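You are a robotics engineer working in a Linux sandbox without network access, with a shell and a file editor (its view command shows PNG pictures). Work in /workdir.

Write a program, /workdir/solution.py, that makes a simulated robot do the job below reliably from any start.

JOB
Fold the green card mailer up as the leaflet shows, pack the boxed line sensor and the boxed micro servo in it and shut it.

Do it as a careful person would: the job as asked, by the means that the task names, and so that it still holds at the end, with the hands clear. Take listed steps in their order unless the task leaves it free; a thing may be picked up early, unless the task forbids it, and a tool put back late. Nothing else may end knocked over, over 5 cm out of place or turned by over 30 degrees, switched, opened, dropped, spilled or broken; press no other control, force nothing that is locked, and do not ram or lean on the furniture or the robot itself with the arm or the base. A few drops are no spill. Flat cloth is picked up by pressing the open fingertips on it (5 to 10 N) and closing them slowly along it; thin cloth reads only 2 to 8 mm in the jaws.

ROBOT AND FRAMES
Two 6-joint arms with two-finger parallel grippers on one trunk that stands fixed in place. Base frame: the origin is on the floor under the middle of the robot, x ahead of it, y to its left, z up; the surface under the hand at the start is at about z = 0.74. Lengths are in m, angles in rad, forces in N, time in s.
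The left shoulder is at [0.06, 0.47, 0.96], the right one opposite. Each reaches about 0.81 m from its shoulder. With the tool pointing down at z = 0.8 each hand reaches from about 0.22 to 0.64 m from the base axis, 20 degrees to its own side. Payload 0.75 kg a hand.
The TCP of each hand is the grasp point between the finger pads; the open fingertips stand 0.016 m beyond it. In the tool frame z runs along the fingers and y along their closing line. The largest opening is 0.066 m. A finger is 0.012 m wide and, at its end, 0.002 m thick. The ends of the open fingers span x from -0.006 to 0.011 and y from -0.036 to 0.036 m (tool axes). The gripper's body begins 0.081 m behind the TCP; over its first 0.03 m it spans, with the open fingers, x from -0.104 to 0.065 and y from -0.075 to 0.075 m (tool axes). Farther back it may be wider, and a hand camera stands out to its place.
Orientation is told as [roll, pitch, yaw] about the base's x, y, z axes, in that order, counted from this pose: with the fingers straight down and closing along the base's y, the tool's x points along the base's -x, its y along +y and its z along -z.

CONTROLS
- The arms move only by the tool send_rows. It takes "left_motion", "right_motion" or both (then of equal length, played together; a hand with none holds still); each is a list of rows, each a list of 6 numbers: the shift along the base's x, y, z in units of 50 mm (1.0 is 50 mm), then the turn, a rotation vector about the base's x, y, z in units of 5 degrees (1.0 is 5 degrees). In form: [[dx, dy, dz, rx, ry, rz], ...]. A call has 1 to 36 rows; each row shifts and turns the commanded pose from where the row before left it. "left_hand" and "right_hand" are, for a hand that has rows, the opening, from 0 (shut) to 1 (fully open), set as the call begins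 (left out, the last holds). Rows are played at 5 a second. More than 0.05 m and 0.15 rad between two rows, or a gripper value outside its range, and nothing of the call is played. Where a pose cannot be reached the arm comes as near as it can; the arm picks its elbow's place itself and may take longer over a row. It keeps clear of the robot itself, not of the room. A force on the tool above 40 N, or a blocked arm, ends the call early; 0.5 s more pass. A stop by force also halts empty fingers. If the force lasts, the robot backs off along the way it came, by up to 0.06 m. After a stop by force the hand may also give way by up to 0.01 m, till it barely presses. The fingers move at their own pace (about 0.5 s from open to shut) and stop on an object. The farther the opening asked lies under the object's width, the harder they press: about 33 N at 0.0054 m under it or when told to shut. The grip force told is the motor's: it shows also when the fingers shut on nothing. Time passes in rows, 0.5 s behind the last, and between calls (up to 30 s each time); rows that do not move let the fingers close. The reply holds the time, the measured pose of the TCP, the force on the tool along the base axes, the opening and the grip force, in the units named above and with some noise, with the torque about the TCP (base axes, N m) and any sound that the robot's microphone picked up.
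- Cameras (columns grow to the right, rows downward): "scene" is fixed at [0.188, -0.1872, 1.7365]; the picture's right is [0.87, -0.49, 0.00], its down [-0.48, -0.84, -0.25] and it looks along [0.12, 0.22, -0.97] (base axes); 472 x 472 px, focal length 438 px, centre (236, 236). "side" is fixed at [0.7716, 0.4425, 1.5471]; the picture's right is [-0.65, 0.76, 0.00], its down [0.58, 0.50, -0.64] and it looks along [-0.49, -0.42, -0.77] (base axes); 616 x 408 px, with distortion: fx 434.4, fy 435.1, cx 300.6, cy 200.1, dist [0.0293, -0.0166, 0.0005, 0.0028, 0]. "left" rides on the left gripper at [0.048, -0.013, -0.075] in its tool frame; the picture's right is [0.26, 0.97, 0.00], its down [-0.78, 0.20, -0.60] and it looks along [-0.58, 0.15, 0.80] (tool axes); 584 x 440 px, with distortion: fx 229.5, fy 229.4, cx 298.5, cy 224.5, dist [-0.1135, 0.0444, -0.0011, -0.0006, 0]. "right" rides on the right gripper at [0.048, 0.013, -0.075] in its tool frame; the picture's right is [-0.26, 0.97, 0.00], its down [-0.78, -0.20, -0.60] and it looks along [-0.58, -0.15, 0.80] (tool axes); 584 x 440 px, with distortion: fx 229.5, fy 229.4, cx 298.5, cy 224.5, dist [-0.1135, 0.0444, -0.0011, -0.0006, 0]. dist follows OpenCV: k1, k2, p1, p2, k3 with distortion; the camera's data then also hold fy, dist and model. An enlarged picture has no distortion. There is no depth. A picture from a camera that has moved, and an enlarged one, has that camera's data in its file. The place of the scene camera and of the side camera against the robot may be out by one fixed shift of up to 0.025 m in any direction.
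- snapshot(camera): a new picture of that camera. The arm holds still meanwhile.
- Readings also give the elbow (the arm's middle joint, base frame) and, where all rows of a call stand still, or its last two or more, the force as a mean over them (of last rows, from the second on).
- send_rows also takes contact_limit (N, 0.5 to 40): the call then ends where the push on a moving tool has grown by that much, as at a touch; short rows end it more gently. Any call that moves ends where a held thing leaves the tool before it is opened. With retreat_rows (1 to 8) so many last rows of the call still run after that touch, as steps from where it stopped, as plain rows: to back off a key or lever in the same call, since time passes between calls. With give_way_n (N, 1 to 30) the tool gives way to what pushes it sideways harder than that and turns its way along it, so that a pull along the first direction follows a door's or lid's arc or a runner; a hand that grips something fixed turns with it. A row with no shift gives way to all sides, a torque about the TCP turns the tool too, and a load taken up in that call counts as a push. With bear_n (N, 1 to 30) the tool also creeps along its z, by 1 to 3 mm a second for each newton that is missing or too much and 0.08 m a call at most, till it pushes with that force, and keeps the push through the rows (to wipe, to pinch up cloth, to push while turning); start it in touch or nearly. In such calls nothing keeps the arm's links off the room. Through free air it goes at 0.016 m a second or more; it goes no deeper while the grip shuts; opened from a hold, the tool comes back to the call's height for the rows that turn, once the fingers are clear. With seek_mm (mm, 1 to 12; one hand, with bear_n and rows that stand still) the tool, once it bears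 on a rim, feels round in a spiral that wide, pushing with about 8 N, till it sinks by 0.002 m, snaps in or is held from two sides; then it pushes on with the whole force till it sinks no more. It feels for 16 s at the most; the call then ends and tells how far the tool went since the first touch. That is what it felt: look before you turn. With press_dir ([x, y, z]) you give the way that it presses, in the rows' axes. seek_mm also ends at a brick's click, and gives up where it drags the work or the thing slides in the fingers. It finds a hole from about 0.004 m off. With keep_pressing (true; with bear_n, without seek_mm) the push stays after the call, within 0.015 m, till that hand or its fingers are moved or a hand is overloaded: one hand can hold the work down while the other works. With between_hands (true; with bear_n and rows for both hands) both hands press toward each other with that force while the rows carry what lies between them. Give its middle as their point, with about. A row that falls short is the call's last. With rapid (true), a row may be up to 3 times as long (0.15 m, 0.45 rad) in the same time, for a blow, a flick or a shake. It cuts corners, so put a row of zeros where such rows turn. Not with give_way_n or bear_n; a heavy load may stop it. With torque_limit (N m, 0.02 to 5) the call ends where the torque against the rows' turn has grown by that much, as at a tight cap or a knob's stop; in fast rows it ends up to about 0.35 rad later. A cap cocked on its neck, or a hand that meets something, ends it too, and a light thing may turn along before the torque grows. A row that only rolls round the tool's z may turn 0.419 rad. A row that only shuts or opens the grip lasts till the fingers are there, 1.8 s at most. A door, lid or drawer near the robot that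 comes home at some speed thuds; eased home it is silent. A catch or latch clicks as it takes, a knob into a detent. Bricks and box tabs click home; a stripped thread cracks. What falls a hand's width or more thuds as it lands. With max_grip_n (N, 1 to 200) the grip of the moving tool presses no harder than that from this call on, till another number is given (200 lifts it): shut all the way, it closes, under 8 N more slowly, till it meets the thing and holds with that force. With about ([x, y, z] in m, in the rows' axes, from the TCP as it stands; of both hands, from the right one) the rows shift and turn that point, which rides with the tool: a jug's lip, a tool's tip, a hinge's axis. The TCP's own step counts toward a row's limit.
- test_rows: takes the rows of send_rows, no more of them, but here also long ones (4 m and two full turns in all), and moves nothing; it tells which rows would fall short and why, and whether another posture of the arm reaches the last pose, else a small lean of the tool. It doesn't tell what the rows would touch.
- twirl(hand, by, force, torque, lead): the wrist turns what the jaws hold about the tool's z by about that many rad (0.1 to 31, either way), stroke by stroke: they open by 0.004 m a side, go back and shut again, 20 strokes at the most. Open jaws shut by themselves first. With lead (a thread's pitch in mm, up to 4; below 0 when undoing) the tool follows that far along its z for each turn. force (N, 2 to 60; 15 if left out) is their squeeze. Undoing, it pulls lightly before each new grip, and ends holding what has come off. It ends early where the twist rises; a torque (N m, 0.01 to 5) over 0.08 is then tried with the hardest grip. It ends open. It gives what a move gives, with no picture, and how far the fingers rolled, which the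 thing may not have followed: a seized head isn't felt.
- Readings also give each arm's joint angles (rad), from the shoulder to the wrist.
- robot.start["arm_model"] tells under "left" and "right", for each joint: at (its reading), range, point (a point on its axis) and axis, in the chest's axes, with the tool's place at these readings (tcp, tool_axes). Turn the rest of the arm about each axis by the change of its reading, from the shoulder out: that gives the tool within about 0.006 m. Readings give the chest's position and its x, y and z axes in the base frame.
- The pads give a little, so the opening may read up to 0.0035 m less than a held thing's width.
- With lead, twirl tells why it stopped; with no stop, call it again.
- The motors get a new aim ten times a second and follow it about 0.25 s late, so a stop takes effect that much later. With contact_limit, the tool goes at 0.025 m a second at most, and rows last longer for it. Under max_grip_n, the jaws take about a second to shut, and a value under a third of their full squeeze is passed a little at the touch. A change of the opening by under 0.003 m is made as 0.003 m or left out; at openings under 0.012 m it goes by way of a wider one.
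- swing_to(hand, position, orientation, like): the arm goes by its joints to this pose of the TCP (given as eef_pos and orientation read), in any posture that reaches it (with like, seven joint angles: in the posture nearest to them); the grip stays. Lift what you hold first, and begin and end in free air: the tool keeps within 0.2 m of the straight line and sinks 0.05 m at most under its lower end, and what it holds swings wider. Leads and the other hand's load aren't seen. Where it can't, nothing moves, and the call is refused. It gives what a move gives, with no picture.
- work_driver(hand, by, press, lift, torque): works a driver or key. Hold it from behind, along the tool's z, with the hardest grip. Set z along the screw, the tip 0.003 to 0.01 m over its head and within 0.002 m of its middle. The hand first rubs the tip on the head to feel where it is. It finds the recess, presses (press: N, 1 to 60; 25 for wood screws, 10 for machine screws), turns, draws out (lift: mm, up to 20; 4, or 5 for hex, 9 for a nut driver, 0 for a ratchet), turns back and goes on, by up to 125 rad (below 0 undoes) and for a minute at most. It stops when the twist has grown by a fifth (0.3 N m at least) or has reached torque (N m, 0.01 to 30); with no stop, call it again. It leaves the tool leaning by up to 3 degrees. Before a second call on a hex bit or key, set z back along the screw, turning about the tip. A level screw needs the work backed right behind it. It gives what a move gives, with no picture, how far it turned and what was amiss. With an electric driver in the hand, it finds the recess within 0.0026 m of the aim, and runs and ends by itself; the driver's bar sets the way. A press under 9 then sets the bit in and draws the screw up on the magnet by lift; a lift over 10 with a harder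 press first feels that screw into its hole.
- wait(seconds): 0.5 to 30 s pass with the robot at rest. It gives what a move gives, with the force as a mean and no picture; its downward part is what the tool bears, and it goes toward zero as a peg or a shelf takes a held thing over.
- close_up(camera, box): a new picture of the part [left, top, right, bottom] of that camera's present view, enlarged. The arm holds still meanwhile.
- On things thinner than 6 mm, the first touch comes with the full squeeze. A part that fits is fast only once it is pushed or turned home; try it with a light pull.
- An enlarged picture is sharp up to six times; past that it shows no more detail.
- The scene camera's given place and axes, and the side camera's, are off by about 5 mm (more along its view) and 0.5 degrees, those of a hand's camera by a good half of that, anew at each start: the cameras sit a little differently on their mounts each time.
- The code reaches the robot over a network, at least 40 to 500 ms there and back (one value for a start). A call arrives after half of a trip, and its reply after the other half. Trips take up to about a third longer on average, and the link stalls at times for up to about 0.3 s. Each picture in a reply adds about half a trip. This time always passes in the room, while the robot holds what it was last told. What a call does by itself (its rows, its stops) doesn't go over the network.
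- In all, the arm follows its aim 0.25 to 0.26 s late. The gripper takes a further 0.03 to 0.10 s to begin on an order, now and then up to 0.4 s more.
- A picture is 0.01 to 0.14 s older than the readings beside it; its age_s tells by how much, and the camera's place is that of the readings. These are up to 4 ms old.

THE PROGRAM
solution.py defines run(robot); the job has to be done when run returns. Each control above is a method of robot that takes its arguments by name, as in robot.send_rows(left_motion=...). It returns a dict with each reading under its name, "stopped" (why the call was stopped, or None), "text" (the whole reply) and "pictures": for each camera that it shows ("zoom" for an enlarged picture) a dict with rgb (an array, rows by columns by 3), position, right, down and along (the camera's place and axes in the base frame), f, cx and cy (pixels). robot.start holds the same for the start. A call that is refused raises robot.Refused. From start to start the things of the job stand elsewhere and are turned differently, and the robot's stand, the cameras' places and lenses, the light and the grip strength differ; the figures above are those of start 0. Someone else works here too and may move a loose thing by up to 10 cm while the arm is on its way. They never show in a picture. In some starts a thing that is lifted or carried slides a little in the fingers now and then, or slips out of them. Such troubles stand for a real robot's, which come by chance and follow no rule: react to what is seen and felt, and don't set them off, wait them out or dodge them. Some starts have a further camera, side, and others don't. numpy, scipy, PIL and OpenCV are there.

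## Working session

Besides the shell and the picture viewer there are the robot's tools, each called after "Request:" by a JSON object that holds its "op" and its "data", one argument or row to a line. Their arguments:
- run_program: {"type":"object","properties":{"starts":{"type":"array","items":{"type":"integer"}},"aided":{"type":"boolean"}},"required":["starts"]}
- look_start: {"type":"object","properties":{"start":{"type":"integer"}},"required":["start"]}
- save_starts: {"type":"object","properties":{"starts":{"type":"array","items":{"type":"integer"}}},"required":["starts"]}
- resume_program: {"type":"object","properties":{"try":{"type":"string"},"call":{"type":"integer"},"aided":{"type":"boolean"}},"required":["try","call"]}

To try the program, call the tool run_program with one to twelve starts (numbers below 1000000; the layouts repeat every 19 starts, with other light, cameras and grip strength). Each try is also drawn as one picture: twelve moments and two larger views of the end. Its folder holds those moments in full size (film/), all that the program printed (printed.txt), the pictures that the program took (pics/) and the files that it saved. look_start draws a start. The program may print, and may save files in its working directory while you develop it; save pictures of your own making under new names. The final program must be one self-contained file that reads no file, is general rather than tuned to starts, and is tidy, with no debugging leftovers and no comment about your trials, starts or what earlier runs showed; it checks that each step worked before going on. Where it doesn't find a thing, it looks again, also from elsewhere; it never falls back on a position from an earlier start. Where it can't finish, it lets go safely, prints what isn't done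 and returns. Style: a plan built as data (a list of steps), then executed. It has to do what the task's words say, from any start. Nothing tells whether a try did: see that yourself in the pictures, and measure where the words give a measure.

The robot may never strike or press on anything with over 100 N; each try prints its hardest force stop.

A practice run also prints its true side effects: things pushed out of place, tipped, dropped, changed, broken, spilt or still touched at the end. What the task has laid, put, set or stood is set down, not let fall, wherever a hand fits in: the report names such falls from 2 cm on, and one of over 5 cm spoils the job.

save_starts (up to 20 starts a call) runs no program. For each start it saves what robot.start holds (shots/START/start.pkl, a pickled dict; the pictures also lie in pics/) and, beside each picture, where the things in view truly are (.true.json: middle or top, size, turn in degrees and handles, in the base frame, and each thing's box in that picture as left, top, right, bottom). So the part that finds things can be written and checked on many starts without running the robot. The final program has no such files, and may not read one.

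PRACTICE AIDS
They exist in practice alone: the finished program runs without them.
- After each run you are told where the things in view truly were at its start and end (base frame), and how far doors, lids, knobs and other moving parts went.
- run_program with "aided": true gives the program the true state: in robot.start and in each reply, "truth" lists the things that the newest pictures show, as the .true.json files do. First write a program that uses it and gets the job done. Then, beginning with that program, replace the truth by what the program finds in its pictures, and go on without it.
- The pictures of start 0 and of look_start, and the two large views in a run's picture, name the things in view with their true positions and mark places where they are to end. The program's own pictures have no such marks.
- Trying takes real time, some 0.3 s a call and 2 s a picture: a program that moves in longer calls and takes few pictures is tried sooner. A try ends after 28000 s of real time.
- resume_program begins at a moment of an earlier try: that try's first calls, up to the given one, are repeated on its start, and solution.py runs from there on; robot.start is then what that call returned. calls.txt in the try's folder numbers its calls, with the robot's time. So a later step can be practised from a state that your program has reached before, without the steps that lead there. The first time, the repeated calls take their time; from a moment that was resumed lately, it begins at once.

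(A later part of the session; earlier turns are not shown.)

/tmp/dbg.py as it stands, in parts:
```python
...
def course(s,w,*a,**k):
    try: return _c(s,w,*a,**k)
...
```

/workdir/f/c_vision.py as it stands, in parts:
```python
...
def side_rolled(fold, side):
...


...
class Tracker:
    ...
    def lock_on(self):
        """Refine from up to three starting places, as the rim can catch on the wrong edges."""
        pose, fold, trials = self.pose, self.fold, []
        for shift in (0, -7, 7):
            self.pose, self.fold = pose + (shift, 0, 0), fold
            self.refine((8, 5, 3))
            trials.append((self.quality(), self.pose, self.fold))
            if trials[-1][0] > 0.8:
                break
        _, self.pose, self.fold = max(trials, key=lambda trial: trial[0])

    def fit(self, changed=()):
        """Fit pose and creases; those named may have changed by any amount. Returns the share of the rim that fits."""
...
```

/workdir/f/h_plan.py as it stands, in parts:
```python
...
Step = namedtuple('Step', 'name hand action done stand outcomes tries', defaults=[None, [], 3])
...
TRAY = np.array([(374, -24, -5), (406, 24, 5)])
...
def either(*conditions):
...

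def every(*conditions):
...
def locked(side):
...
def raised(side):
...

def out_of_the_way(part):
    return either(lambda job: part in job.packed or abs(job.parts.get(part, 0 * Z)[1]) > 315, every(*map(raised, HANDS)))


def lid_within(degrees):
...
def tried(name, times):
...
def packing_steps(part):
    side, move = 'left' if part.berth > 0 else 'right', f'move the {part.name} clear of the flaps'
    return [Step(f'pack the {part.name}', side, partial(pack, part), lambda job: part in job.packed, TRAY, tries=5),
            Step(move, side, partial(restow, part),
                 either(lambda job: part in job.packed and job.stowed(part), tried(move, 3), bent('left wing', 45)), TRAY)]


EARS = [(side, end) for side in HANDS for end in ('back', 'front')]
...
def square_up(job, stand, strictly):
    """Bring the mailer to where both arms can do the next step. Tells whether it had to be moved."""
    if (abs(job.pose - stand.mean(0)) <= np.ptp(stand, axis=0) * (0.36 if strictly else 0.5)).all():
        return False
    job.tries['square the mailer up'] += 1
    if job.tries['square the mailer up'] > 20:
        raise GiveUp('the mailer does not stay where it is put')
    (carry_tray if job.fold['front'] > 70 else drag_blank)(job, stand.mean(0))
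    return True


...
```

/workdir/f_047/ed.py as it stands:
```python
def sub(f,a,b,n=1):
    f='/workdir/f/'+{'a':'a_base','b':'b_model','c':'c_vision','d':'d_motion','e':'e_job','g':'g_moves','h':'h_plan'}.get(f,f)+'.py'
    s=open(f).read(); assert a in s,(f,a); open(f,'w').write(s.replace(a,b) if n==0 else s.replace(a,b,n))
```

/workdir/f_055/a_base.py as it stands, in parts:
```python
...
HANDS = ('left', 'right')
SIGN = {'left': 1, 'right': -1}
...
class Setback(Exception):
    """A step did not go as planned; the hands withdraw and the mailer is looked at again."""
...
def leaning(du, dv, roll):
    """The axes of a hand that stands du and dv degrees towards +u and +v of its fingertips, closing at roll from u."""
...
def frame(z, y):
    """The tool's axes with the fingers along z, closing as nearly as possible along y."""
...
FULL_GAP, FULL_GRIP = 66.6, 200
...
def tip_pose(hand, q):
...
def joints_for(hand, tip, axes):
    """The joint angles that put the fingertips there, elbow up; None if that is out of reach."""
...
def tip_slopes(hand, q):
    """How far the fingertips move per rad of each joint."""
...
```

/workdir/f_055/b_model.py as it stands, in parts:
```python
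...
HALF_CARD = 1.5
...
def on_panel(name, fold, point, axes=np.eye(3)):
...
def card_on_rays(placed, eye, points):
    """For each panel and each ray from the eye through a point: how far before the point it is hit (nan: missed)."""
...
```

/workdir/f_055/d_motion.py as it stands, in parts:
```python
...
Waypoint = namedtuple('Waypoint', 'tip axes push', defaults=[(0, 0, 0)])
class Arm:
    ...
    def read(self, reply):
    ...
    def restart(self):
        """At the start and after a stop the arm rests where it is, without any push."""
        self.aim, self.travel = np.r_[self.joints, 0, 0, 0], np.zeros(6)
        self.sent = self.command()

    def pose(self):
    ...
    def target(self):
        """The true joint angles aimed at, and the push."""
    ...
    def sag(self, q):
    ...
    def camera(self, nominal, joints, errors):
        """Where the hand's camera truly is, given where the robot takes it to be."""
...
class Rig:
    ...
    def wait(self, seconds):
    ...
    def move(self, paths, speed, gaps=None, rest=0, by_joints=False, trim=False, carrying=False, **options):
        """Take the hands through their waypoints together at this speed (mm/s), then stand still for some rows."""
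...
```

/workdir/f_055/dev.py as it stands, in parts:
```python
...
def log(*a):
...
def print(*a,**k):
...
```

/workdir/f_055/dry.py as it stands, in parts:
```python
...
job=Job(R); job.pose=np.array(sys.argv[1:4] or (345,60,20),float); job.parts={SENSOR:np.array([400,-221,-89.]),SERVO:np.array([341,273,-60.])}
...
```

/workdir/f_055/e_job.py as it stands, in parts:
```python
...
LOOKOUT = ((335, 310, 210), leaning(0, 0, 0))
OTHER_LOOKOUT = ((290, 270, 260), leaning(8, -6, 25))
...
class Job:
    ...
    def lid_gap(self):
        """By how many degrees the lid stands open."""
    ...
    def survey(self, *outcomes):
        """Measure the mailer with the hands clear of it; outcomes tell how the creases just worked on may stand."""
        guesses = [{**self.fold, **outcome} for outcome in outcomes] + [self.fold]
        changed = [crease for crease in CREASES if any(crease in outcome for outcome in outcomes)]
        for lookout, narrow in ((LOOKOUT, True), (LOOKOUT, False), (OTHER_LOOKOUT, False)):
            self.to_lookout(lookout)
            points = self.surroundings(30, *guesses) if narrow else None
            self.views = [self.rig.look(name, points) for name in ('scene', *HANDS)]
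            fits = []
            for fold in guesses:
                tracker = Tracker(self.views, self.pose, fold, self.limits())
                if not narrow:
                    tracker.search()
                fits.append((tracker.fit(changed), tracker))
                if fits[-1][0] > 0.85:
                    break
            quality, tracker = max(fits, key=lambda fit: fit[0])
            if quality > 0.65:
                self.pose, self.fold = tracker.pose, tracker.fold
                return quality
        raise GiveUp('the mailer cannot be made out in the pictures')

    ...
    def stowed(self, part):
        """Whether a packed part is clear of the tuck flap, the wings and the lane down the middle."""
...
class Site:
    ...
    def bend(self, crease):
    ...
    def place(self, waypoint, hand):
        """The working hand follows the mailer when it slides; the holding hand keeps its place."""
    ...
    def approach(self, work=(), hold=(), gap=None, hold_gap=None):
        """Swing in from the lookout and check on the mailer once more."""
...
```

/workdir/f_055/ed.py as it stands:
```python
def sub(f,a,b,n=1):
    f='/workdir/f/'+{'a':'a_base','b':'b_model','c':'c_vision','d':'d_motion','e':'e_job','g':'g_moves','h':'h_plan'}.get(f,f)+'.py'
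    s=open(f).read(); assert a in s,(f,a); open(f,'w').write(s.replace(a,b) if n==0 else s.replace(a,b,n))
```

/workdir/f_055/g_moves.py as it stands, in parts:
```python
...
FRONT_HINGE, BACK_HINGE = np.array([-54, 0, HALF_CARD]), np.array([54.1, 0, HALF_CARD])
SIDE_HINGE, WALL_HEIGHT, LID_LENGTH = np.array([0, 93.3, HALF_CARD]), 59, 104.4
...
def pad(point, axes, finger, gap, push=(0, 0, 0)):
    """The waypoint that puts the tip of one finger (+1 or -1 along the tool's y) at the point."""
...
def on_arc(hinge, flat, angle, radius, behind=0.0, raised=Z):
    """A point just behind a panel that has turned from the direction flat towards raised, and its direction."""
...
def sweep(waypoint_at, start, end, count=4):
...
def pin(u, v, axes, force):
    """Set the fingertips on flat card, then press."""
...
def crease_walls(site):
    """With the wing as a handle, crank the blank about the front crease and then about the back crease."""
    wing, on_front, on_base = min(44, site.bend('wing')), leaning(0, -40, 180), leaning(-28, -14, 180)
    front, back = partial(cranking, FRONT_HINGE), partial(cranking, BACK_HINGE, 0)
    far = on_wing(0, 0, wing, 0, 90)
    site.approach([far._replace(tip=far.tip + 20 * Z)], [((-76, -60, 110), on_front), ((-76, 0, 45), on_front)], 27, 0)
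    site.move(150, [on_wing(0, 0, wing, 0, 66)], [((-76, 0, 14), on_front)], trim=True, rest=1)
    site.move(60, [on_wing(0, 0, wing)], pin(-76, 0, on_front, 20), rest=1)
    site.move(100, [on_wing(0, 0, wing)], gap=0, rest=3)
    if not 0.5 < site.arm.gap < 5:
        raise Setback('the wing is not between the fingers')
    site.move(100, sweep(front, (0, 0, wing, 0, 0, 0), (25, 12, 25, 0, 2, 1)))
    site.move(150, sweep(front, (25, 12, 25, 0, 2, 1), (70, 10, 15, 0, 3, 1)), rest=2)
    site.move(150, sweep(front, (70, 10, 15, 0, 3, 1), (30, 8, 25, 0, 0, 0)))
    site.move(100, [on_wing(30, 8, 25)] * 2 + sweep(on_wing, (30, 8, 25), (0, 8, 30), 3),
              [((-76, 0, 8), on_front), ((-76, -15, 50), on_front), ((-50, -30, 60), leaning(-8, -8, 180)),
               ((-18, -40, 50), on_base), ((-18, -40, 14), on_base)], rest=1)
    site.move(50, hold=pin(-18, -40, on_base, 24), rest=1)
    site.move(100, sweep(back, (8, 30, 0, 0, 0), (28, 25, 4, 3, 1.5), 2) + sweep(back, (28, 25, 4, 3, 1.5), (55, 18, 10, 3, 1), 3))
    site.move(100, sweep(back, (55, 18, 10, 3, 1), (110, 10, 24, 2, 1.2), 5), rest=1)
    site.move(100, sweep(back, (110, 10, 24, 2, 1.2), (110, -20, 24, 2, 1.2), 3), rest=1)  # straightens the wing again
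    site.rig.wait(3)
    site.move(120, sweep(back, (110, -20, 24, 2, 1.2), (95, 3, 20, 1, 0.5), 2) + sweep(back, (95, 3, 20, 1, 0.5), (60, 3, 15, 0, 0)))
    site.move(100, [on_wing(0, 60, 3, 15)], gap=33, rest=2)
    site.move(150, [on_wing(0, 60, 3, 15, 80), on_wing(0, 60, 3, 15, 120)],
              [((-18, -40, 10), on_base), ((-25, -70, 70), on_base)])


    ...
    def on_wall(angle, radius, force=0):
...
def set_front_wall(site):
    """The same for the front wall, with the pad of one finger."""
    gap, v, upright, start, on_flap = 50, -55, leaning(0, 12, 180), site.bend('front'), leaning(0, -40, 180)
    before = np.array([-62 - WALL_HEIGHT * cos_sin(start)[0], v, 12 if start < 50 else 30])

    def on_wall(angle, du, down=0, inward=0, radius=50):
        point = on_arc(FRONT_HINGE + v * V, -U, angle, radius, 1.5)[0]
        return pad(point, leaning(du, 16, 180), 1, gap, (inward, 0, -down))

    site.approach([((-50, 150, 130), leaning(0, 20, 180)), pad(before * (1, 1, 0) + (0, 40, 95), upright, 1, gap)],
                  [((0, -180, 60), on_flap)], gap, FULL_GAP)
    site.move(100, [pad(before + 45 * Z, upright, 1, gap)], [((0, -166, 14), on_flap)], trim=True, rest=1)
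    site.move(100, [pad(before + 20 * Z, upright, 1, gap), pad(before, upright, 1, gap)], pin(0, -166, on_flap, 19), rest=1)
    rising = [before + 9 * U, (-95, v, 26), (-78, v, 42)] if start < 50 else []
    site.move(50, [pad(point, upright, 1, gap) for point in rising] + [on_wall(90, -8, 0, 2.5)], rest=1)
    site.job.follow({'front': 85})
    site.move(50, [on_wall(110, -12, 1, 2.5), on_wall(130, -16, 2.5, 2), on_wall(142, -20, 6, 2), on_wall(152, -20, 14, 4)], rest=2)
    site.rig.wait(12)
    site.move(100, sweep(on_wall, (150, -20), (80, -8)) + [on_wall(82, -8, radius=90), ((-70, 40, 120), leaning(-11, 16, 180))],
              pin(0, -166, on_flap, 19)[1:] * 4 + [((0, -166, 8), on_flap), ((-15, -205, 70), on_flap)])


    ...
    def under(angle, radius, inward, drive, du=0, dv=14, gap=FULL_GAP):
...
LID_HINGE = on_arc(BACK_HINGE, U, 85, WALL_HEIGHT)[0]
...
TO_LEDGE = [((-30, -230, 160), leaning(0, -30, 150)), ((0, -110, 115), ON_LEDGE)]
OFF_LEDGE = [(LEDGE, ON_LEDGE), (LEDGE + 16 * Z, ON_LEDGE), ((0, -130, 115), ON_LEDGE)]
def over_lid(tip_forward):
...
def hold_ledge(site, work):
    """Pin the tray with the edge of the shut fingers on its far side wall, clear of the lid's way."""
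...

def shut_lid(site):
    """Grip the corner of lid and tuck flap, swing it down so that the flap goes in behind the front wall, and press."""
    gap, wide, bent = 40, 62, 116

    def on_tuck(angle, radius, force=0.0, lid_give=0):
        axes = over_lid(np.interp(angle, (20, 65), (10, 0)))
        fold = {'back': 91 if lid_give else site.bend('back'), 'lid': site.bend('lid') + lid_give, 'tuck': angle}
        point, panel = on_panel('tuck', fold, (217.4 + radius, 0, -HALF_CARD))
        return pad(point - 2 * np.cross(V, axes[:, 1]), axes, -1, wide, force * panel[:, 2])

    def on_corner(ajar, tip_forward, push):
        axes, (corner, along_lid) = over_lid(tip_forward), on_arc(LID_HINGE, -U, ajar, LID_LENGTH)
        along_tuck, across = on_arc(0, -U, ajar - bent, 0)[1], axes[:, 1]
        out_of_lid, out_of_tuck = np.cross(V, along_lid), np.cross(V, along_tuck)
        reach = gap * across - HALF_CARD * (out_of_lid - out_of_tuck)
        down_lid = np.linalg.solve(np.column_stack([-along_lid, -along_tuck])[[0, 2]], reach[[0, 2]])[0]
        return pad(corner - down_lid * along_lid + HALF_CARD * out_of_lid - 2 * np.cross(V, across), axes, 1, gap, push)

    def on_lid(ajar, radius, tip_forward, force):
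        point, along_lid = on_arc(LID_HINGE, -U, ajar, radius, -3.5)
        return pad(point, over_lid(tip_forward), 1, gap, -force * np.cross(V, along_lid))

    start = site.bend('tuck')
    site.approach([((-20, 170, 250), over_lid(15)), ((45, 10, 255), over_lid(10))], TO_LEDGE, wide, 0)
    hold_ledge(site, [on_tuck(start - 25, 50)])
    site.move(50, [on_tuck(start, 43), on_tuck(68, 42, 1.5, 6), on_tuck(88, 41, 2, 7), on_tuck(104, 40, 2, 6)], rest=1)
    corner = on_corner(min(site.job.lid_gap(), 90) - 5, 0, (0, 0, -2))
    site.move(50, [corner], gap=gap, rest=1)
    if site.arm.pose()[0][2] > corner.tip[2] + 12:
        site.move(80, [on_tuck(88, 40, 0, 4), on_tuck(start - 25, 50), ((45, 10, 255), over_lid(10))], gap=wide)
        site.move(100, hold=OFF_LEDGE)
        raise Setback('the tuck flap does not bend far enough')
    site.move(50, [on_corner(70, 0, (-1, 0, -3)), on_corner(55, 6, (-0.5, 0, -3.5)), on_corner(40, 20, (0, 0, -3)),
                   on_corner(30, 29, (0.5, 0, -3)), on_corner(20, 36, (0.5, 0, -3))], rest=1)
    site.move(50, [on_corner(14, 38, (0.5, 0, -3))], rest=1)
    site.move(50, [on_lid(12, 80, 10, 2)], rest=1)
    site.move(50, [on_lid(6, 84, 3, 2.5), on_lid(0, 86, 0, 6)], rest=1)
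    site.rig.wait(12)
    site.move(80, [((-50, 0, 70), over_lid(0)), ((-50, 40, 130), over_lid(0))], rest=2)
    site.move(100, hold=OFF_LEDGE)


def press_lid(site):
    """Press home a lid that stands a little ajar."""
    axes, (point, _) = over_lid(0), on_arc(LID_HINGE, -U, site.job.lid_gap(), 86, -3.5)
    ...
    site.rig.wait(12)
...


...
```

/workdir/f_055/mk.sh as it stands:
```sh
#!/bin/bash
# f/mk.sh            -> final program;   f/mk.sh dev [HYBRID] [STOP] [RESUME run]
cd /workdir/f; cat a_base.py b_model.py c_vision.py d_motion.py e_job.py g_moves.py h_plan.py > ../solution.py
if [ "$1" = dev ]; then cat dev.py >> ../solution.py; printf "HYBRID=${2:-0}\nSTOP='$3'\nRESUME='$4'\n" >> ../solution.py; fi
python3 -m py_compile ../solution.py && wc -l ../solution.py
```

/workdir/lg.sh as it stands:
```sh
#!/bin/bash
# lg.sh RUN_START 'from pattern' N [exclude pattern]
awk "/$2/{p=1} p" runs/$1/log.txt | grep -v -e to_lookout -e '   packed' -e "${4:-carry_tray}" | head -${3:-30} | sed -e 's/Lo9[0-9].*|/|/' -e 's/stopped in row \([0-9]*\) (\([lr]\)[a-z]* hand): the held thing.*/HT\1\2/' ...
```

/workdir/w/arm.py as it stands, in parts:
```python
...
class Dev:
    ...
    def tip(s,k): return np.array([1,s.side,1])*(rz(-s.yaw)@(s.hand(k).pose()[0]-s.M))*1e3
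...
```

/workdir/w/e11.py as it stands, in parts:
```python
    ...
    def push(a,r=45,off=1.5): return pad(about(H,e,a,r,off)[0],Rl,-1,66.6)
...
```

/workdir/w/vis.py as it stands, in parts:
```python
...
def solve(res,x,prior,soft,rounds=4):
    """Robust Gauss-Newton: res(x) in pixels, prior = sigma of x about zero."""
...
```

```bash
cd /workdir/f; cat > /tmp/e2.py <<'EOF'
from ed import sub
s=open('g_moves.py').read()
a=s.index('def shut_lid(site):'); b=s.index('def press_lid(site):')
new='''def shut_lid(site):
    """Grip the corner of lid and tuck flap, swing it down so that the flap goes in behind the front wall, and press."""
    gap, wide, bent, opening = 40, 62, 116, min(site.job.lid_gap(), 90)

    def tilt(ajar):
        return np.interp(ajar, (14, 20, 30, 40, 55, 70), (38, 36, 29, 20, 6, 0))

    def on_tuck(angle, radius, force=0.0, lid_give=0):
        axes = over_lid(tilt(opening) + np.interp(angle, (20, 65), (10, 0)))
        fold = {'back': 91 if lid_give else site.bend('back'), 'lid': site.bend('lid') + lid_give, 'tuck': angle}
        point, panel = on_panel('tuck', fold, (217.4 + radius, 0, -HALF_CARD))
        return pad(point - 2 * np.cross(V, axes[:, 1]), axes, -1, wide, force * panel[:, 2])

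    def on_corner(ajar, push):
        axes, (corner, along_lid) = over_lid(tilt(ajar)), on_arc(LID_HINGE, -U, ajar, LID_LENGTH)
        along_tuck, across = on_arc(0, -U, ajar - bent, 0)[1], axes[:, 1]
        out_of_lid, out_of_tuck = np.cross(V, along_lid), np.cross(V, along_tuck)
        reach = gap * across - HALF_CARD * (out_of_lid - out_of_tuck)
        down_lid = np.linalg.solve(np.column_stack([-along_lid, -along_tuck])[[0, 2]], reach[[0, 2]])[0]
        return pad(corner - down_lid * along_lid + HALF_CARD * out_of_lid - 2 * np.cross(V, across), axes, 1, gap, push)

    def on_lid(ajar, radius, tip_forward, force):
        point, along_lid = on_arc(LID_HINGE, -U, ajar, radius, -3.5)
        return pad(point, over_lid(tip_forward), 1, gap, -force * np.cross(V, along_lid))

    def expect(waypoint, leeway, trouble):
        if site.arm.pose()[0][2] > waypoint.tip[2] + leeway:
            site.move(80, [(waypoint.tip + 30 * Z, waypoint.axes), overhead], gap=wide)
            site.move(100, hold=OFF_LEDGE)
            raise Setback(trouble)

    overhead = ((45, 10, 255), over_lid(10))
    site.approach([((-20, 170, 250), over_lid(15)), overhead], TO_LEDGE, wide, 0)
    hold_ledge(site, [on_tuck(10, 50)])
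    site.move(50, [on_tuck(38, 43), on_tuck(68, 42, 1.5, 6), on_tuck(88, 41, 2, 7), on_tuck(104, 40, 2, 6)], rest=1)
    corner = on_corner(opening - 5, -2 * Z)
    site.move(50, [corner], gap=gap, rest=1)
    expect(corner, 12, 'the tuck flap does not bend far enough')
    swing = [on_corner(ajar, (np.interp(ajar, (30, 70), (0.5, -1)), 0, -3))
             for ajar in (70, 55, 40, 30, 20, 14) if ajar < max(opening - 8, 15)]
    site.move(50, swing, rest=2)
    expect(swing[-1], 9, 'the lid catches on the way down')
    site.move(50, [on_lid(12, 80, 10, 2)], rest=1)
    site.move(50, [on_lid(6, 84, 3, 2.5), on_lid(0, 86, 0, 6)], rest=1)
    site.rig.wait(12)
    site.move(80, [((-50, 0, 70), over_lid(0)), ((-50, 40, 130), over_lid(0))], rest=2)
    site.move(100, hold=OFF_LEDGE)


'''
open('g_moves.py','w').write(s[:a]+new+s[b:])
sub('h',"""    if (abs(job.pose - stand.mean(0)) <= np.ptp(stand, axis=0) * (0.36 if strictly else 0.5)).all():
        return False
""","""    in_place = (abs(job.pose - stand.mean(0)) <= np.ptp(stand, axis=0) * (0.36 if strictly else 0.5)).all()
    if in_place or job.lid_gap() < 70:
        return False
""")
sub('e',"""        for lookout, narrow in ((LOOKOUT, True), (LOOKOUT, False), (OTHER_LOOKOUT, False)):""",
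"""        for lookout, narrow, enough in ((LOOKOUT, True, 0.65), (LOOKOUT, False, 0.62), (OTHER_LOOKOUT, False, 0.55)):""")
sub('e',"if quality > 0.65:","if quality > enough:")
EOF
PYTHONPATH=. python3 /tmp/e2.py; cd /workdir; f/mk.sh dev 0 '' ''; python3 /tmp/dbg.py 349 2 1 2>&1 | tail -22 | cut -c1-200; python3 f/margins.py lid
```

```text
1838 ../solution.py
Setback while trying to set the boxed line sensor aside: the boxed line sensor is not between the fingers
Setback while trying to set the boxed micro servo aside: the boxed micro servo is not between the fingers
    set_front_wall:147 lrail-lid=7
Setback while trying to pack the boxed micro servo: the boxed micro servo is not between the fingers
Setback while trying to move the boxed micro servo clear of the flaps: the boxed micro servo is not between the fingers
    grip:318 lfinger-front=5
Setback while trying to pack the boxed line sensor: the boxed line sensor is not between the fingers
Setback while trying to move the boxed line sensor clear of the flaps: the boxed line sensor is not between the fingers
    set_wing:385 lrail-left wing=8
sim time 907
Setback while trying to set the boxed line sensor aside: the boxed line sensor is not between the fingers
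Setback while trying to set the boxed micro servo aside: the boxed micro servo is not between the fingers
Setback while trying to pack the boxed micro servo: the boxed micro servo is not between the fingers
Setback while trying to move the boxed micro servo clear of the flaps: the boxed micro servo is not between the fingers
Setback while trying to pack the boxed line sensor: the boxed line sensor is not between the fingers
Setback while trying to move the boxed line sensor clear of the flaps: the boxed line sensor is not between the fingers
sim time 907
== shut the lid 27
 x 365  0.11plate478  0.11plate478 |  0.11plate478  0.11plate478 |  0.11plate478  0.11plate478
 x 380  0.19plate478  0.18plate478 |  0.19plate478  0.18plate478 |  0.19plate478  0.17J6   484
 x 395  0.26plate478  0.24J6   484 |  0.26plate478  0.22J6   484 |  0.26plate478  0.01J3   414
 x 410  0.34plate478  0.28J6   484 |  0.34plate478  0.09J3   414 |  0.14J3   414 -1.00reach414
```

```bash
cd /workdir; grep -h -A0 -e 'STOP\|stopped in row' runs/055_start40/log.txt | grep -v 'held thing' | cut -c1-260; ./lg.sh 055_start40 'STEP crease the front' 12; for s in {38..49}; do grep -h -m1 -A1 'crease_walls:1[0-9]* l.*r.*' runs/055_start$s/log.txt >/dev/null; awk '/STEP crease the front/{p=1;n=0} p{n++; if(n==4||n==5) print substr($0,1,150); if(n==5) exit}' runs/055_start$s/log.txt; done
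```

```text
  182 crease_walls:1081 l[182 102 21]e[0 -0 0]F[0 -0 0]g2 M[345 4 4]  stopped in row 1 (right hand): the force on the tool passed its limit at 40 N (the readings are from after the stop); the commanded pose is now the me
PRINT Setback while trying to crease the front and back walls: stopped in row 1 (right hand): the force on the tool passed its limit at 40 N (the readings are from after the stop); the commanded pose is now the measured one
--
--
STEP crease the front and back walls 0
  176 crease_walls:1078 l[180 148 83]e[0 1 -1]F[-4 1 0]g27 r[-80 -5 43]e[-4 -5 -2]F[-2 -3 2]g0 M[344 2 4]  
  178 crease_walls:1079 l[178 129 47]e[-2 -1 -1]F[-4 3 2]g27 r[-79 -3 13]e[-2 -3 -1]F[-1 -2 2]g0 M[344 2 4]  
  181 crease_walls:1080 l[181 103 21]e[1 1 -0]F[-4 2 2]g27 r[-76 2 7]e[0 2 2]F[-6 -11 33]g0 M[344 4 4]  
  182 crease_walls:1081 l[182 102 21]e[0 -0 0]F[0 -0 0]g2 M[345 4 4]  STOP 1 (right hand): the force on the tool passed its limit at 40 N (the readings are from after the stop); the commande
PRINT Setback while trying to crease the front and back walls: STOP 1 (right hand): the force on the tool passed its limit at 40 N (the readings are from after the stop); the commanded pose 
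  183 withdraw:958 l[181 102 21]e[-0 -0 0]F[-2 1 1]g30 r[-75 1 8]e[0 -0 -0]F[1 1 1]g8 M[344 4 4]  
  187 withdraw:959 l[115 184 169]e[2 -1 -1]F[4 -1 -0]g30 r[-93 -198 169]e[-1 1 -1]F[2 3 -1]g8 M[344 3 4]  
196.6 SURVEY [342.8 7.0 4.7] q0.96 Li4 Lw45 Ri5 | dpose[-1.2 4.0 0.7] Ri:0/5
  200 drag_blank:1520 l[1 183 79]e[1 1 -1]F[1 -0 2]g0 r[-1 -183 79]e[-1 -1 -1]F[1 -0 0]g0 M[344 3 4]  
  202 drag_blank:1522 l[0 180 13]e[0 -2 -1]F[1 0 2]g0 r[-3 -183 11]e[-3 -1 -3]F[-1 -0 2]g0 M[344 3 4]  
  203 drag_blank:1523 l[-1 181 6]e[-1 -1 1]F[-1 0 5]g0 r[-1 -182 7]e[-1 0 2]F[-3 -4 9]g0 M[344 4 4]  
  138 crease_walls:1080 l[181 100 21]e[1 -2 -0]F[-2 1 2]g27 r[-72 1 8]e[4 1 3]F[-2 -1 24]g0 M[347 11 3]  
  139 crease_walls:1081 l[182 100 20]e[2 -2 -1]F[-5 4 2]g2 M[347 11 3] Lw44 
  141 crease_walls:1080 l[181 103 21]e[1 1 1]F[-4 2 1]g27 r[-75 1 6]e[1 2 1]F[-3 -6 26]g0 M[340 7 4]  
  143 crease_walls:1081 l[182 103 21]e[2 1 1]F[-6 4 2]g2 M[340 7 4] Lw45 
  181 crease_walls:1080 l[181 103 21]e[1 1 -0]F[-4 2 2]g27 r[-76 2 7]e[0 2 2]F[-6 -11 33]g0 M[344 4 4]  
  182 crease_walls:1081 l[182 102 21]e[0 -0 0]F[0 -0 0]g2 M[345 4 4]  stopped in row 1 (right hand): the force on the tool passed its limit at 40 N (t
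  150 crease_walls:1080 l[179 103 20]e[-1 1 -1]F[-4 2 2]g27 r[-74 2 7]e[2 2 2]F[-3 -4 27]g0 M[355 20 0]  
  152 crease_walls:1081 l[180 102 20]e[-0 0 -1]F[-5 3 3]g2 M[355 20 0]  
  131 crease_walls:1080 l[181 105 22]e[1 3 1]F[-4 2 2]g27 r[-74 2 8]e[2 3 3]F[-6 -10 30]g0 M[349 13 2]  
  133 crease_walls:1081 l[181 104 22]e[1 2 1]F[-4 2 3]g2 M[349 13 2] Lw44 
  143 crease_walls:1080 l[180 102 21]e[-0 -0 -0]F[-4 2 1]g27 r[-75 -0 7]e[1 -0 2]F[-3 -6 26]g0 M[348 15 2]  
  144 crease_walls:1081 l[181 102 21]e[1 -0 -0]F[-3 2 2]g2 M[349 15 2]  
  146 crease_walls:1080 l[180 102 21]e[-0 -0 -0]F[-3 1 2]g27 r[-74 1 8]e[2 1 3]F[-3 -8 28]g0 M[351 19 3]  
  147 crease_walls:1081 l[180 101 20]e[-0 -1 -1]F[-4 2 2]g2 M[351 19 3] Lw44 
  133 crease_walls:1080 l[181 104 20]e[1 2 -1]F[-4 2 3]g27 r[-74 2 6]e[2 2 1]F[-4 -10 30]g0 M[358 14 -2]  
  135 crease_walls:1081 l[182 103 21]e[2 1 -0]F[-5 3 5]g2 M[358 14 -2] Lw42 
  170 crease_walls:1080 l[180 102 19]e[0 0 -2]F[-4 2 2]g27 r[-75 0 6]e[1 0 1]F[-3 -8 28]g0 M[353 21 1]  
  171 crease_walls:1081 l[180 102 19]e[0 -0 -1]F[-4 3 4]g2 M[353 21 1]  
  141 crease_walls:1080 l[180 104 20]e[0 2 -1]F[-4 2 2]g27 r[-75 3 8]e[0 3 3]F[-4 -8 29]g0 M[345 13 4]  
  143 crease_walls:1081 l[181 103 20]e[1 1 -1]F[-3 2 5]g2 M[345 13 4] Lw43 
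  132 crease_walls:1080 l[181 106 19]e[1 2 -1]F[-5 2 2]g27 r[-73 -0 6]e[3 -0 1]F[-3 -6 28]g0 M[354 12 -1]  
  134 crease_walls:1081 l[182 104 20]e[2 1 0]F[-4 4 3]g2 M[354 12 -1]  
  109 crease_walls:1080 l[182 103 20]e[2 1 -1]F[-5 2 2]g27 r[-73 3 9]e[3 3 4]F[-5 -10 29]g0 M[353 14 2]  
  110 crease_walls:1081 l[183 103 20]e[3 1 -1]F[-2 3 1]g2 M[353 14 2] Lw45 
```

```bash
cd /workdir; cat > /tmp/fmax.py <<'EOF'
import sys,re,glob,numpy as np,collections
M=collections.defaultdict(list)
for f in sorted(glob.glob(f'/workdir/runs/{sys.argv[1]}_start*/log.txt')):
    for l in open(f):
        m=re.match(r'\s+\d+ (\w+:\d+)',l)
        if m:
            for F in re.findall(r'F\[([-\d ]+)\]',l): M[m[1]].append(np.linalg.norm([float(x) for x in F.split()]))
for k,v in sorted(M.items(),key=lambda kv:-max(kv[1]))[:14]: print(k,len(v),np.round(sorted(v)[::-1][:5]))
EOF
python3 /tmp/fmax.py 055
```

```text
shut_lid:1477 16 [38. 26. 16. 13. 11.]
set_front_wall:1144 24 [36. 34. 33. 33. 33.]
crease_walls:1080 26 [35. 32. 32. 32. 31.]
raise_wing:1051 26 [31. 29. 27. 27. 27.]
crease_walls:1090 12 [29. 27. 26. 26. 25.]
set_back_wall:1119 24 [29. 28. 27. 25. 24.]
raise_wing:1053 26 [28. 26. 25. 24. 24.]
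raise_side:1228 48 [26. 26. 25. 25. 24.]
set_front_wall:1148 12 [26. 26. 25. 24. 24.]
raise_side:1220 48 [26. 24. 24. 23. 23.]
roll_side:1274 24 [25. 24. 20. 20. 20.]
raise_side:1229 48 [25. 25. 23. 22. 22.]
raise_side:1222 48 [25. 21. 20. 20. 20.]
raise_wing:1049 26 [25. 24. 24. 24. 24.]
```

```bash
cd /workdir; grep -h -e 'set_front_wall:1144' -e 'set_front_wall:1148' runs/055_start*/log.txt | cut -c1-150 | head -24
```

```text
  246 set_front_wall:1144 l[-89 -55 14]e[1 0 2]F[1 -0 2]g50 r[3 -165 7]e[3 1 2]F[-5 -6 29]g66 M[393 7 2] F24 B94 
  252 set_front_wall:1148 l[9 -55 39]e[-4 -2 5]F[-11 3 21]g50 M[397 7 1] F144 B91 Lfe-12 Rfe-12 
  253 set_front_wall:1144 l[-92 -54 14]e[-1 1 2]F[-0 1 2]g50 r[2 -165 7]e[2 1 2]F[-5 -6 31]g66 M[388 -1 2] F23 B94 
  259 set_front_wall:1148 l[8 -53 40]e[-5 0 6]F[-11 4 22]g50 M[392 -1 1] F144 B92 Lfe-12 Rfe-12 
  339 set_front_wall:1144 l[-90 -55 13]e[0 -0 1]F[0 -1 1]g50 r[2 -167 8]e[2 -0 3]F[-4 -6 32]g66 M[389 -5 2] F25 B92 
  345 set_front_wall:1148 l[8 -52 40]e[-5 0 6]F[-11 4 21]g50 M[391 -5 1] F144 B92 Lfe-12 Rfe-12 
  264 set_front_wall:1144 l[-89 -56 14]e[2 -1 2]F[-1 -0 1]g50 r[2 -165 6]e[2 1 1]F[-7 -9 31]g66 M[390 8 1] F25 B94 
  271 set_front_wall:1148 l[5 -57 39]e[-8 -4 4]F[-11 4 21]g50 M[396 8 -1] F143 B92 Lfe-11 Rfe-11 
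  238 set_front_wall:1144 l[-91 -55 12]e[0 -0 0]F[0 2 2]g50 r[1 -163 7]e[1 3 2]F[-7 -7 32]g66 M[389 2 1] F24 B92 
  243 set_front_wall:1148 l[5 -56 38]e[-8 -3 4]F[-11 3 20]g50 M[395 2 0] F143 B92 Lfe-11 Rfe-11 
  253 set_front_wall:1144 l[-91 -55 14]e[-1 0 2]F[0 -1 2]g50 r[-1 -163 7]e[-1 3 2]F[-7 -6 29]g66 M[389 5 2] F25 B93 
  259 set_front_wall:1148 l[7 -53 41]e[-6 -1 6]F[-9 1 19]g50 M[395 5 0] F143 B92 Lfe-10 Rfe-10 
  251 set_front_wall:1144 l[-92 -54 11]e[-1 1 -1]F[-2 3 1]g50 r[1 -165 6]e[1 1 1]F[-6 -7 30]g66 M[396 3 1] F24 B92 
  257 set_front_wall:1148 l[6 -56 39]e[-7 -3 5]F[-9 2 20]g50 M[401 4 0] F144 B92 Lfe-12 Rfe-12 
  249 set_front_wall:1144 l[-92 -55 14]e[-1 -0 2]F[1 -0 1]g50 r[1 -165 6]e[1 1 1]F[-6 -7 30]g66 M[395 1 0] F25 B91 
  256 set_front_wall:1148 l[9 -51 39]e[-4 2 4]F[-8 4 20]g50 M[398 2 0] F143 B90 Lfe-11 Rfe-11 
  281 set_front_wall:1144 l[-92 -53 11]e[-1 2 -1]F[-3 6 3]g50 r[1 -166 6]e[1 0 1]F[-5 -6 31]g66 M[393 4 1] F22 B93 
  288 set_front_wall:1148 l[7 -54 40]e[-6 -1 6]F[-12 5 22]g50 M[396 4 0] F144 B91 Lfe-12 Rfe-12 
  252 set_front_wall:1144 l[-89 -55 13]e[1 -0 1]F[0 -1 2]g50 r[1 -165 6]e[1 1 1]F[-5 -8 33]g66 M[389 2 1] F25 B93 
  258 set_front_wall:1148 l[5 -55 39]e[-8 -2 5]F[-11 4 23]g50 M[395 3 0] F144 B92 Lfe-11 Rfe-11 
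  238 set_front_wall:1144 l[-91 -56 14]e[-0 -1 2]F[1 -0 2]g50 r[1 -165 7]e[1 1 2]F[-4 -7 31]g66 M[390 -1 0] F25 B94 
  244 set_front_wall:1148 l[6 -55 41]e[-7 -3 6]F[-9 2 20]g50 M[393 -1 0] F143 B92 Lfe-11 Rfe-11 
  217 set_front_wall:1144 l[-91 -55 11]e[0 0 -1]F[-1 3 1]g50 r[1 -166 7]e[1 -0 2]F[-8 -8 34]g66 M[389 6 1] F24 B93 
  222 set_front_wall:1148 l[8 -54 40]e[-5 -2 6]F[-11 5 21]g50 M[393 7 0] F144 B92 Lfe-11 Rfe-11 
```

```bash
cd /workdir/f; cat > /tmp/e3.py <<'EOF'
from ed import sub
sub('g',"pin(-76, 0, on_front, 20)","pin(-76, 0, on_front, 17)")
s=open('g_moves.py').read(); s=s.replace("pin(0, -166, on_flap, 19)","pin(0, -166, on_flap, 18)"); open('g_moves.py','w').write(s)
EOF
PYTHONPATH=. python3 /tmp/e3.py; ./mk.sh; cd ..; awk 'length>120{print FILENAME":"FNR": "$0}' f/[a-eg-h]_*.py; python3 -m pyflakes solution.py 2>&1 | head; python3 - <<'EOF'
import re,ast
s=open('/workdir/solution.py').read(); t=ast.parse(s)
names=set()
for n in ast.walk(t):
    if isinstance(n,(ast.FunctionDef,ast.ClassDef)): names.add(n.name)
    if isinstance(n,ast.Name) and isinstance(n.ctx,ast.Store): names.add(n.id)
print([n for n in names if len(re.findall(r'\b'+n+r'\b',s))<2])
EOF
```

```text
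1707 ../solution.py
f/c_vision.py:76:         beyond, within = (np.isfinite(card_on_rays(placed, camera.eye, place + step * across)).any(0) for step in (2, -3))
f/c_vision.py:187:                 return self.pose + x[:3], {**self.fold, **{name: self.fold[name] + d for name, d in zip(creases, x[3:])}}
f/c_vision.py:278:         excess = np.float32((tint - bench.clip(0, min(np.median(bench), 0.95) + 0.15)) * (red > 1.15 * green) * (red > 85))
f/c_vision.py:285:     density = cv2.blur(coloured, (int(width / cell),) * 2) * cv2.dilate(np.float32(label), np.ones((int(24 / cell),) * 2))
f/d_motion.py:53:         lead = self.TRAILING * self.travel - self.sag(q) + push @ tip_slopes(self.hand, self.target()[:6]) / self.STIFFNESS
f/d_motion.py:127:         courses = {hand: self.arms[hand].course([Waypoint(*w) for w in path + path[-1:] * (count - len(path))], by_joints)
f/e_job.py:202:                 paths[hand] = [(back if joints_for(hand, back, axes) is not None else tip + (-15, 30 * SIGN[hand], 40), axes),
f/e_job.py:235:         self.rig.move({hand: [self.place(waypoint, hand) for waypoint in path] for hand, path, _ in roles if path}, speed,
f/g_moves.py:52:     site.move(100, [pad((174, 100, 58), axes, 1, FULL_GAP), pad((160, 130, 66), axes, 1, FULL_GAP), ((130, 180, 110), axes)],
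f/g_moves.py:88:     site.move(100, sweep(back, (8, 30, 0, 0, 0), (28, 25, 4, 3, 1.5), 2) + sweep(back, (28, 25, 4, 3, 1.5), (55, 18, 10, 3, 1), 3))
f/g_moves.py:92:     site.move(120, sweep(back, (110, -20, 24, 2, 1.2), (95, 3, 20, 1, 0.5), 2) + sweep(back, (95, 3, 20, 1, 0.5), (60, 3, 15, 0, 0)))
f/g_moves.py:103:     return Waypoint(on_arc(BACK_HINGE + v * V, U, angle, radius, 3)[0], frame(-(c2 * (c * V + s * up) + s2 * out), -out))
f/g_moves.py:112:         return Waypoint(on_arc(BACK_HINGE + 45 * V, U, angle, radius, 3.5)[0], pressing, force * np.array([-0.3, 0, -1]))
f/g_moves.py:141:     site.move(100, [pad(before + 20 * Z, upright, 1, gap), pad(before, upright, 1, gap)], pin(0, -166, on_flap, 18), rest=1)
f/g_moves.py:145:     site.move(50, [on_wall(110, -12, 1, 2.5), on_wall(130, -16, 2.5, 2), on_wall(142, -20, 6, 2), on_wall(152, -20, 14, 4)], rest=2)
f/g_moves.py:147:     site.move(100, sweep(on_wall, (150, -20), (80, -8)) + [on_wall(82, -8, radius=90), ((-70, 40, 120), leaning(-11, 16, 180))],
f/g_moves.py:158:         axes = leaning(np.interp(angle, angles, leans), np.interp(angle, (-25, 45), (54, 48)) if end == 'back' else 48, 30)
f/g_moves.py:222:     site.move(40, [under(5, 121, 2.5, 1), under(15, 120, 2.5, 1.3), under(25, 119, 2, 1.3), under(35, 118, 1, 1)], rest=1)
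f/g_moves.py:347:     site.move(150, [((-15, 160, 100), axes), ((-10, v, 100), axes), ((-2, v, 80), axes)], trim=True, rest=1, carrying=True)
f/g_moves.py:519:         paths[hand] = [Waypoint(point, turn(Z, pose[2] - stages[2][2]) @ axes, push) for point, pose in zip(points, stages)]
f/h_plan.py:35:     return either(lambda job: part in job.packed or abs(job.parts.get(part, 0 * Z)[1]) > 315, every(*map(raised, HANDS)))
f/h_plan.py:56:     return [Step(roll, side, roll_side, either(clicked, every(locked(side), lambda job: job.tries[roll] > job.tries[press])),
f/h_plan.py:65:                  either(lambda job: part in job.packed and job.stowed(part), tried(move, 3), bent('left wing', 45)), TRAY)]
f/h_plan.py:82:     *[Step(f'turn the {side} {end} ear in', side, partial(set_ear, end), either(bent(f'{side} {end} ear', 79), raised(side)),
f/h_plan.py:94:     *[Step(f'turn the {side} wing in', side, set_wing, either(bent(f'{side} wing', 82), lid_within(60)), TRAY, [{f'{side} wing': 89}])
python3.13: No module named pyflakes
['run']
```

```bash
cd /workdir/f; cat > /tmp/e4.py <<'EOF'
from ed import sub
sub('c',"""        beyond, within = (np.isfinite(card_on_rays(placed, camera.eye, place + step * across)).any(0) for step in (2, -3))
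""","""        beyond, within = (np.isfinite(card_on_rays(placed, camera.eye, place + step * across)).any(0)
                          for step in (2, -3))
""")
sub('c',"""                return self.pose + x[:3], {**self.fold, **{name: self.fold[name] + d for name, d in zip(creases, x[3:])}}
""","""                bends = {name: self.fold[name] + change for name, change in zip(creases, x[3:])}
                return self.pose + x[:3], {**self.fold, **bends}
""")
sub('c',"""        excess = np.float32((tint - bench.clip(0, min(np.median(bench), 0.95) + 0.15)) * (red > 1.15 * green) * (red > 85))
""","""        excess = tint - bench.clip(0, min(np.median(bench), 0.95) + 0.15)
        excess = np.float32(excess * (red > 1.15 * green) * (red > 85))
""")
sub('c',"""    density = cv2.blur(coloured, (int(width / cell),) * 2) * cv2.dilate(np.float32(label), np.ones((int(24 / cell),) * 2))
""","""    near_label = cv2.dilate(np.float32(label), np.ones((int(24 / cell),) * 2))
    density = cv2.blur(coloured, (int(width / cell),) * 2) * near_label
""")
s=open('c_vision.py').read()
s=s.replace("pose, fold, trials = self.pose, self.fold, []","pose, fold, fits = self.pose, self.fold, []").replace("trials.append","fits.append").replace("if trials[-1]","if fits[-1]").replace("max(trials, key=lambda trial: trial[0])","max(fits, key=lambda fit: fit[0])").replace("Refine from up to three starting places","Refine from up to three first guesses")
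open('c_vision.py','w').write(s)
sub('d',"""        lead = self.TRAILING * self.travel - self.sag(q) + push @ tip_slopes(self.hand, self.target()[:6]) / self.STIFFNESS
        tip, axes = tip_pose(self.hand, (q + lead).clip(*self.LIMITS))
""","""        give = push @ tip_slopes(self.hand, self.target()[:6]) / self.STIFFNESS
        tip, axes = tip_pose(self.hand, (q + self.TRAILING * self.travel - self.sag(q) + give).clip(*self.LIMITS))
""")
sub('d',"""        courses = {hand: self.arms[hand].course([Waypoint(*w) for w in path + path[-1:] * (count - len(path))], by_joints)
                   for hand, path in paths.items()}
""","""        paths = {hand: [Waypoint(*w) for w in path + path[-1:] * (count - len(path))] for hand, path in paths.items()}
        courses = {hand: self.arms[hand].course(path, by_joints) for hand, path in paths.items()}
""")
sub('d','''"""At the start and after a stop the arm rests where it is, without any push."""''','''"""Aim at the present pose, without any push, as the robot does after a stop."""''')
sub('e',"""                paths[hand] = [(back if joints_for(hand, back, axes) is not None else tip + (-15, 30 * SIGN[hand], 40), axes),
                               (aside, axes)]
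""","""                if joints_for(hand, back, axes) is None:
                    back = tip + (-15, 30 * SIGN[hand], 40)
                paths[hand] = [(back, axes), (aside, axes)]
""")
sub('e',"""        self.rig.move({hand: [self.place(waypoint, hand) for waypoint in path] for hand, path, _ in roles if path}, speed,
                      {hand: width for hand, _, width in roles if width is not None}, **options)
""","""        paths = {hand: [self.place(waypoint, hand) for waypoint in path] for hand, path, _ in roles if path}
        self.rig.move(paths, speed, {hand: width for hand, _, width in roles if width is not None}, **options)
""")
sub('g',"""    site.move(100, [pad((174, 100, 58), axes, 1, FULL_GAP), pad((160, 130, 66), axes, 1, FULL_GAP), ((130, 180, 110), axes)],
""","""    site.move(100, [pad((174, 100, 58), axes, 1, FULL_GAP), pad((160, 130, 66), axes, 1, FULL_GAP),
                    ((130, 180, 110), axes)],
""")
sub('g',"""(28, 25, 4, 3, 1.5), 2) + sweep(back, (28, 25, 4, 3, 1.5), (55""","""(28, 25, 4, 3, 1.5), 2)
              + sweep(back, (28, 25, 4, 3, 1.5), (55""")
sub('g',"""(95, 3, 20, 1, 0.5), 2) + sweep(back, (95,""","""(95, 3, 20, 1, 0.5), 2)
              + sweep(back, (95,""")
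sub('g',"""    return Waypoint(on_arc(BACK_HINGE + v * V, U, angle, radius, 3)[0], frame(-(c2 * (c * V + s * up) + s2 * out), -out))
""","""    point = on_arc(BACK_HINGE + v * V, U, angle, radius, 3)[0]
    return Waypoint(point, frame(-(c2 * (c * V + s * up) + s2 * out), -out))
""")
sub('g',"""        return Waypoint(on_arc(BACK_HINGE + 45 * V, U, angle, radius, 3.5)[0], pressing, force * np.array([-0.3, 0, -1]))
""","""        return Waypoint(on_arc(BACK_HINGE + 45 * V, U, angle, radius, 3.5)[0], pressing, -force * (0.3 * U + Z))
""")
sub('g',"""pad(before, upright, 1, gap)], pin(0, -166, on_flap, 18), rest=1)""","""pad(before, upright, 1, gap)],
              pin(0, -166, on_flap, 18), rest=1)""")
sub('g',"""on_wall(142, -20, 6, 2), on_wall(152, -20, 14, 4)], rest=2)""","""on_wall(142, -20, 6, 2),
                   on_wall(152, -20, 14, 4)], rest=2)""")
sub('g',"""(80, -8)) + [on_wall(82, -8, radius=90), ((-70""","""(80, -8))
              + [on_wall(82, -8, radius=90), ((-70""")
sub('g',"""        axes = leaning(np.interp(angle, angles, leans), np.interp(angle, (-25, 45), (54, 48)) if end == 'back' else 48, 30)
""","""        slant = np.interp(angle, (-25, 45), (54, 48)) if end == 'back' else 48
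        axes = leaning(np.interp(angle, angles, leans), slant, 30)
""")
sub('g',"""under(25, 119, 2, 1.3), under(35, 118, 1, 1)], rest=1)""","""under(25, 119, 2, 1.3),
                   under(35, 118, 1, 1)], rest=1)""")
sub('g',"""((-2, v, 80), axes)], trim=True, rest=1, carrying=True)""","""((-2, v, 80), axes)],
              trim=True, rest=1, carrying=True)""")
sub('g',"""@ axes, push) for point, pose in zip(points, stages)]""","""@ axes, push)
                       for point, pose in zip(points, stages)]""")
sub('h',"""    return either(lambda job: part in job.packed or abs(job.parts.get(part, 0 * Z)[1]) > 315, every(*map(raised, HANDS)))
""","""    return either(packed(part), lambda job: abs(job.parts.get(part, 0 * Z)[1]) > 315, every(*map(raised, HANDS)))
""")
sub('h',"""def out_of_the_way(part):""","""def packed(part):
    return lambda job: part in job.packed


def out_of_the_way(part):""")
sub('h',"""    return [Step(roll, side, roll_side, either(clicked, every(locked(side), lambda job: job.tries[roll] > job.tries[press])),
                 TRAY, [folded""","""    def freshly_rolled(job):
        return side_rolled(job.fold, side) and job.tries[roll] > job.tries[press]

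    return [Step(roll, side, roll_side, either(clicked, freshly_rolled), TRAY,
                 [folded""")
sub('h',"""    return [Step(f'pack the {part.name}', side, partial(pack, part), lambda job: part in job.packed, TRAY, tries=5),
            Step(move, side, partial(restow, part),
                 either(lambda job: part in job.packed and job.stowed(part), tried(move, 3), bent('left wing', 45)), TRAY)]
""","""    stowed = every(packed(part), lambda job: job.stowed(part))
    return [Step(f'pack the {part.name}', side, partial(pack, part), packed(part), TRAY, tries=5),
            Step(move, side, partial(restow, part), either(stowed, tried(move, 3), bent('left wing', 45)), TRAY)]
""")
sub('h',"""partial(set_ear, end), either(bent(f'{side} {end} ear', 79), raised(side)),
           TRAY, [{f'{side} {end} ear': 90}], 4) for side, end in EARS],""","""partial(set_ear, end),
           either(bent(f'{side} {end} ear', 79), raised(side)), TRAY, [{f'{side} {end} ear': 90}], 4)
      for side, end in EARS],""")
sub('h',"""lid_within(60)), TRAY, [{f'{side} wing': 89}])
      for side in HANDS],""","""lid_within(60)), TRAY,
           [{f'{side} wing': 89}]) for side in HANDS],""")
EOF
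PYTHONPATH=. python3 /tmp/e4.py; ./mk.sh; cd ..; awk 'length>120{print FILENAME":"FNR": "$0}' f/[a-eg-h]_*.py; f/mk.sh dev 0 '' ''; python3 /tmp/dbg.py 349 2 1 2>&1 | tail -2 | cut -c1-200; rm -rf f_056; cp -r f f_056
```

```text
1731 ../solution.py
1862 ../solution.py
    set_wing:395 lrail-left wing=8
sim time 907
```

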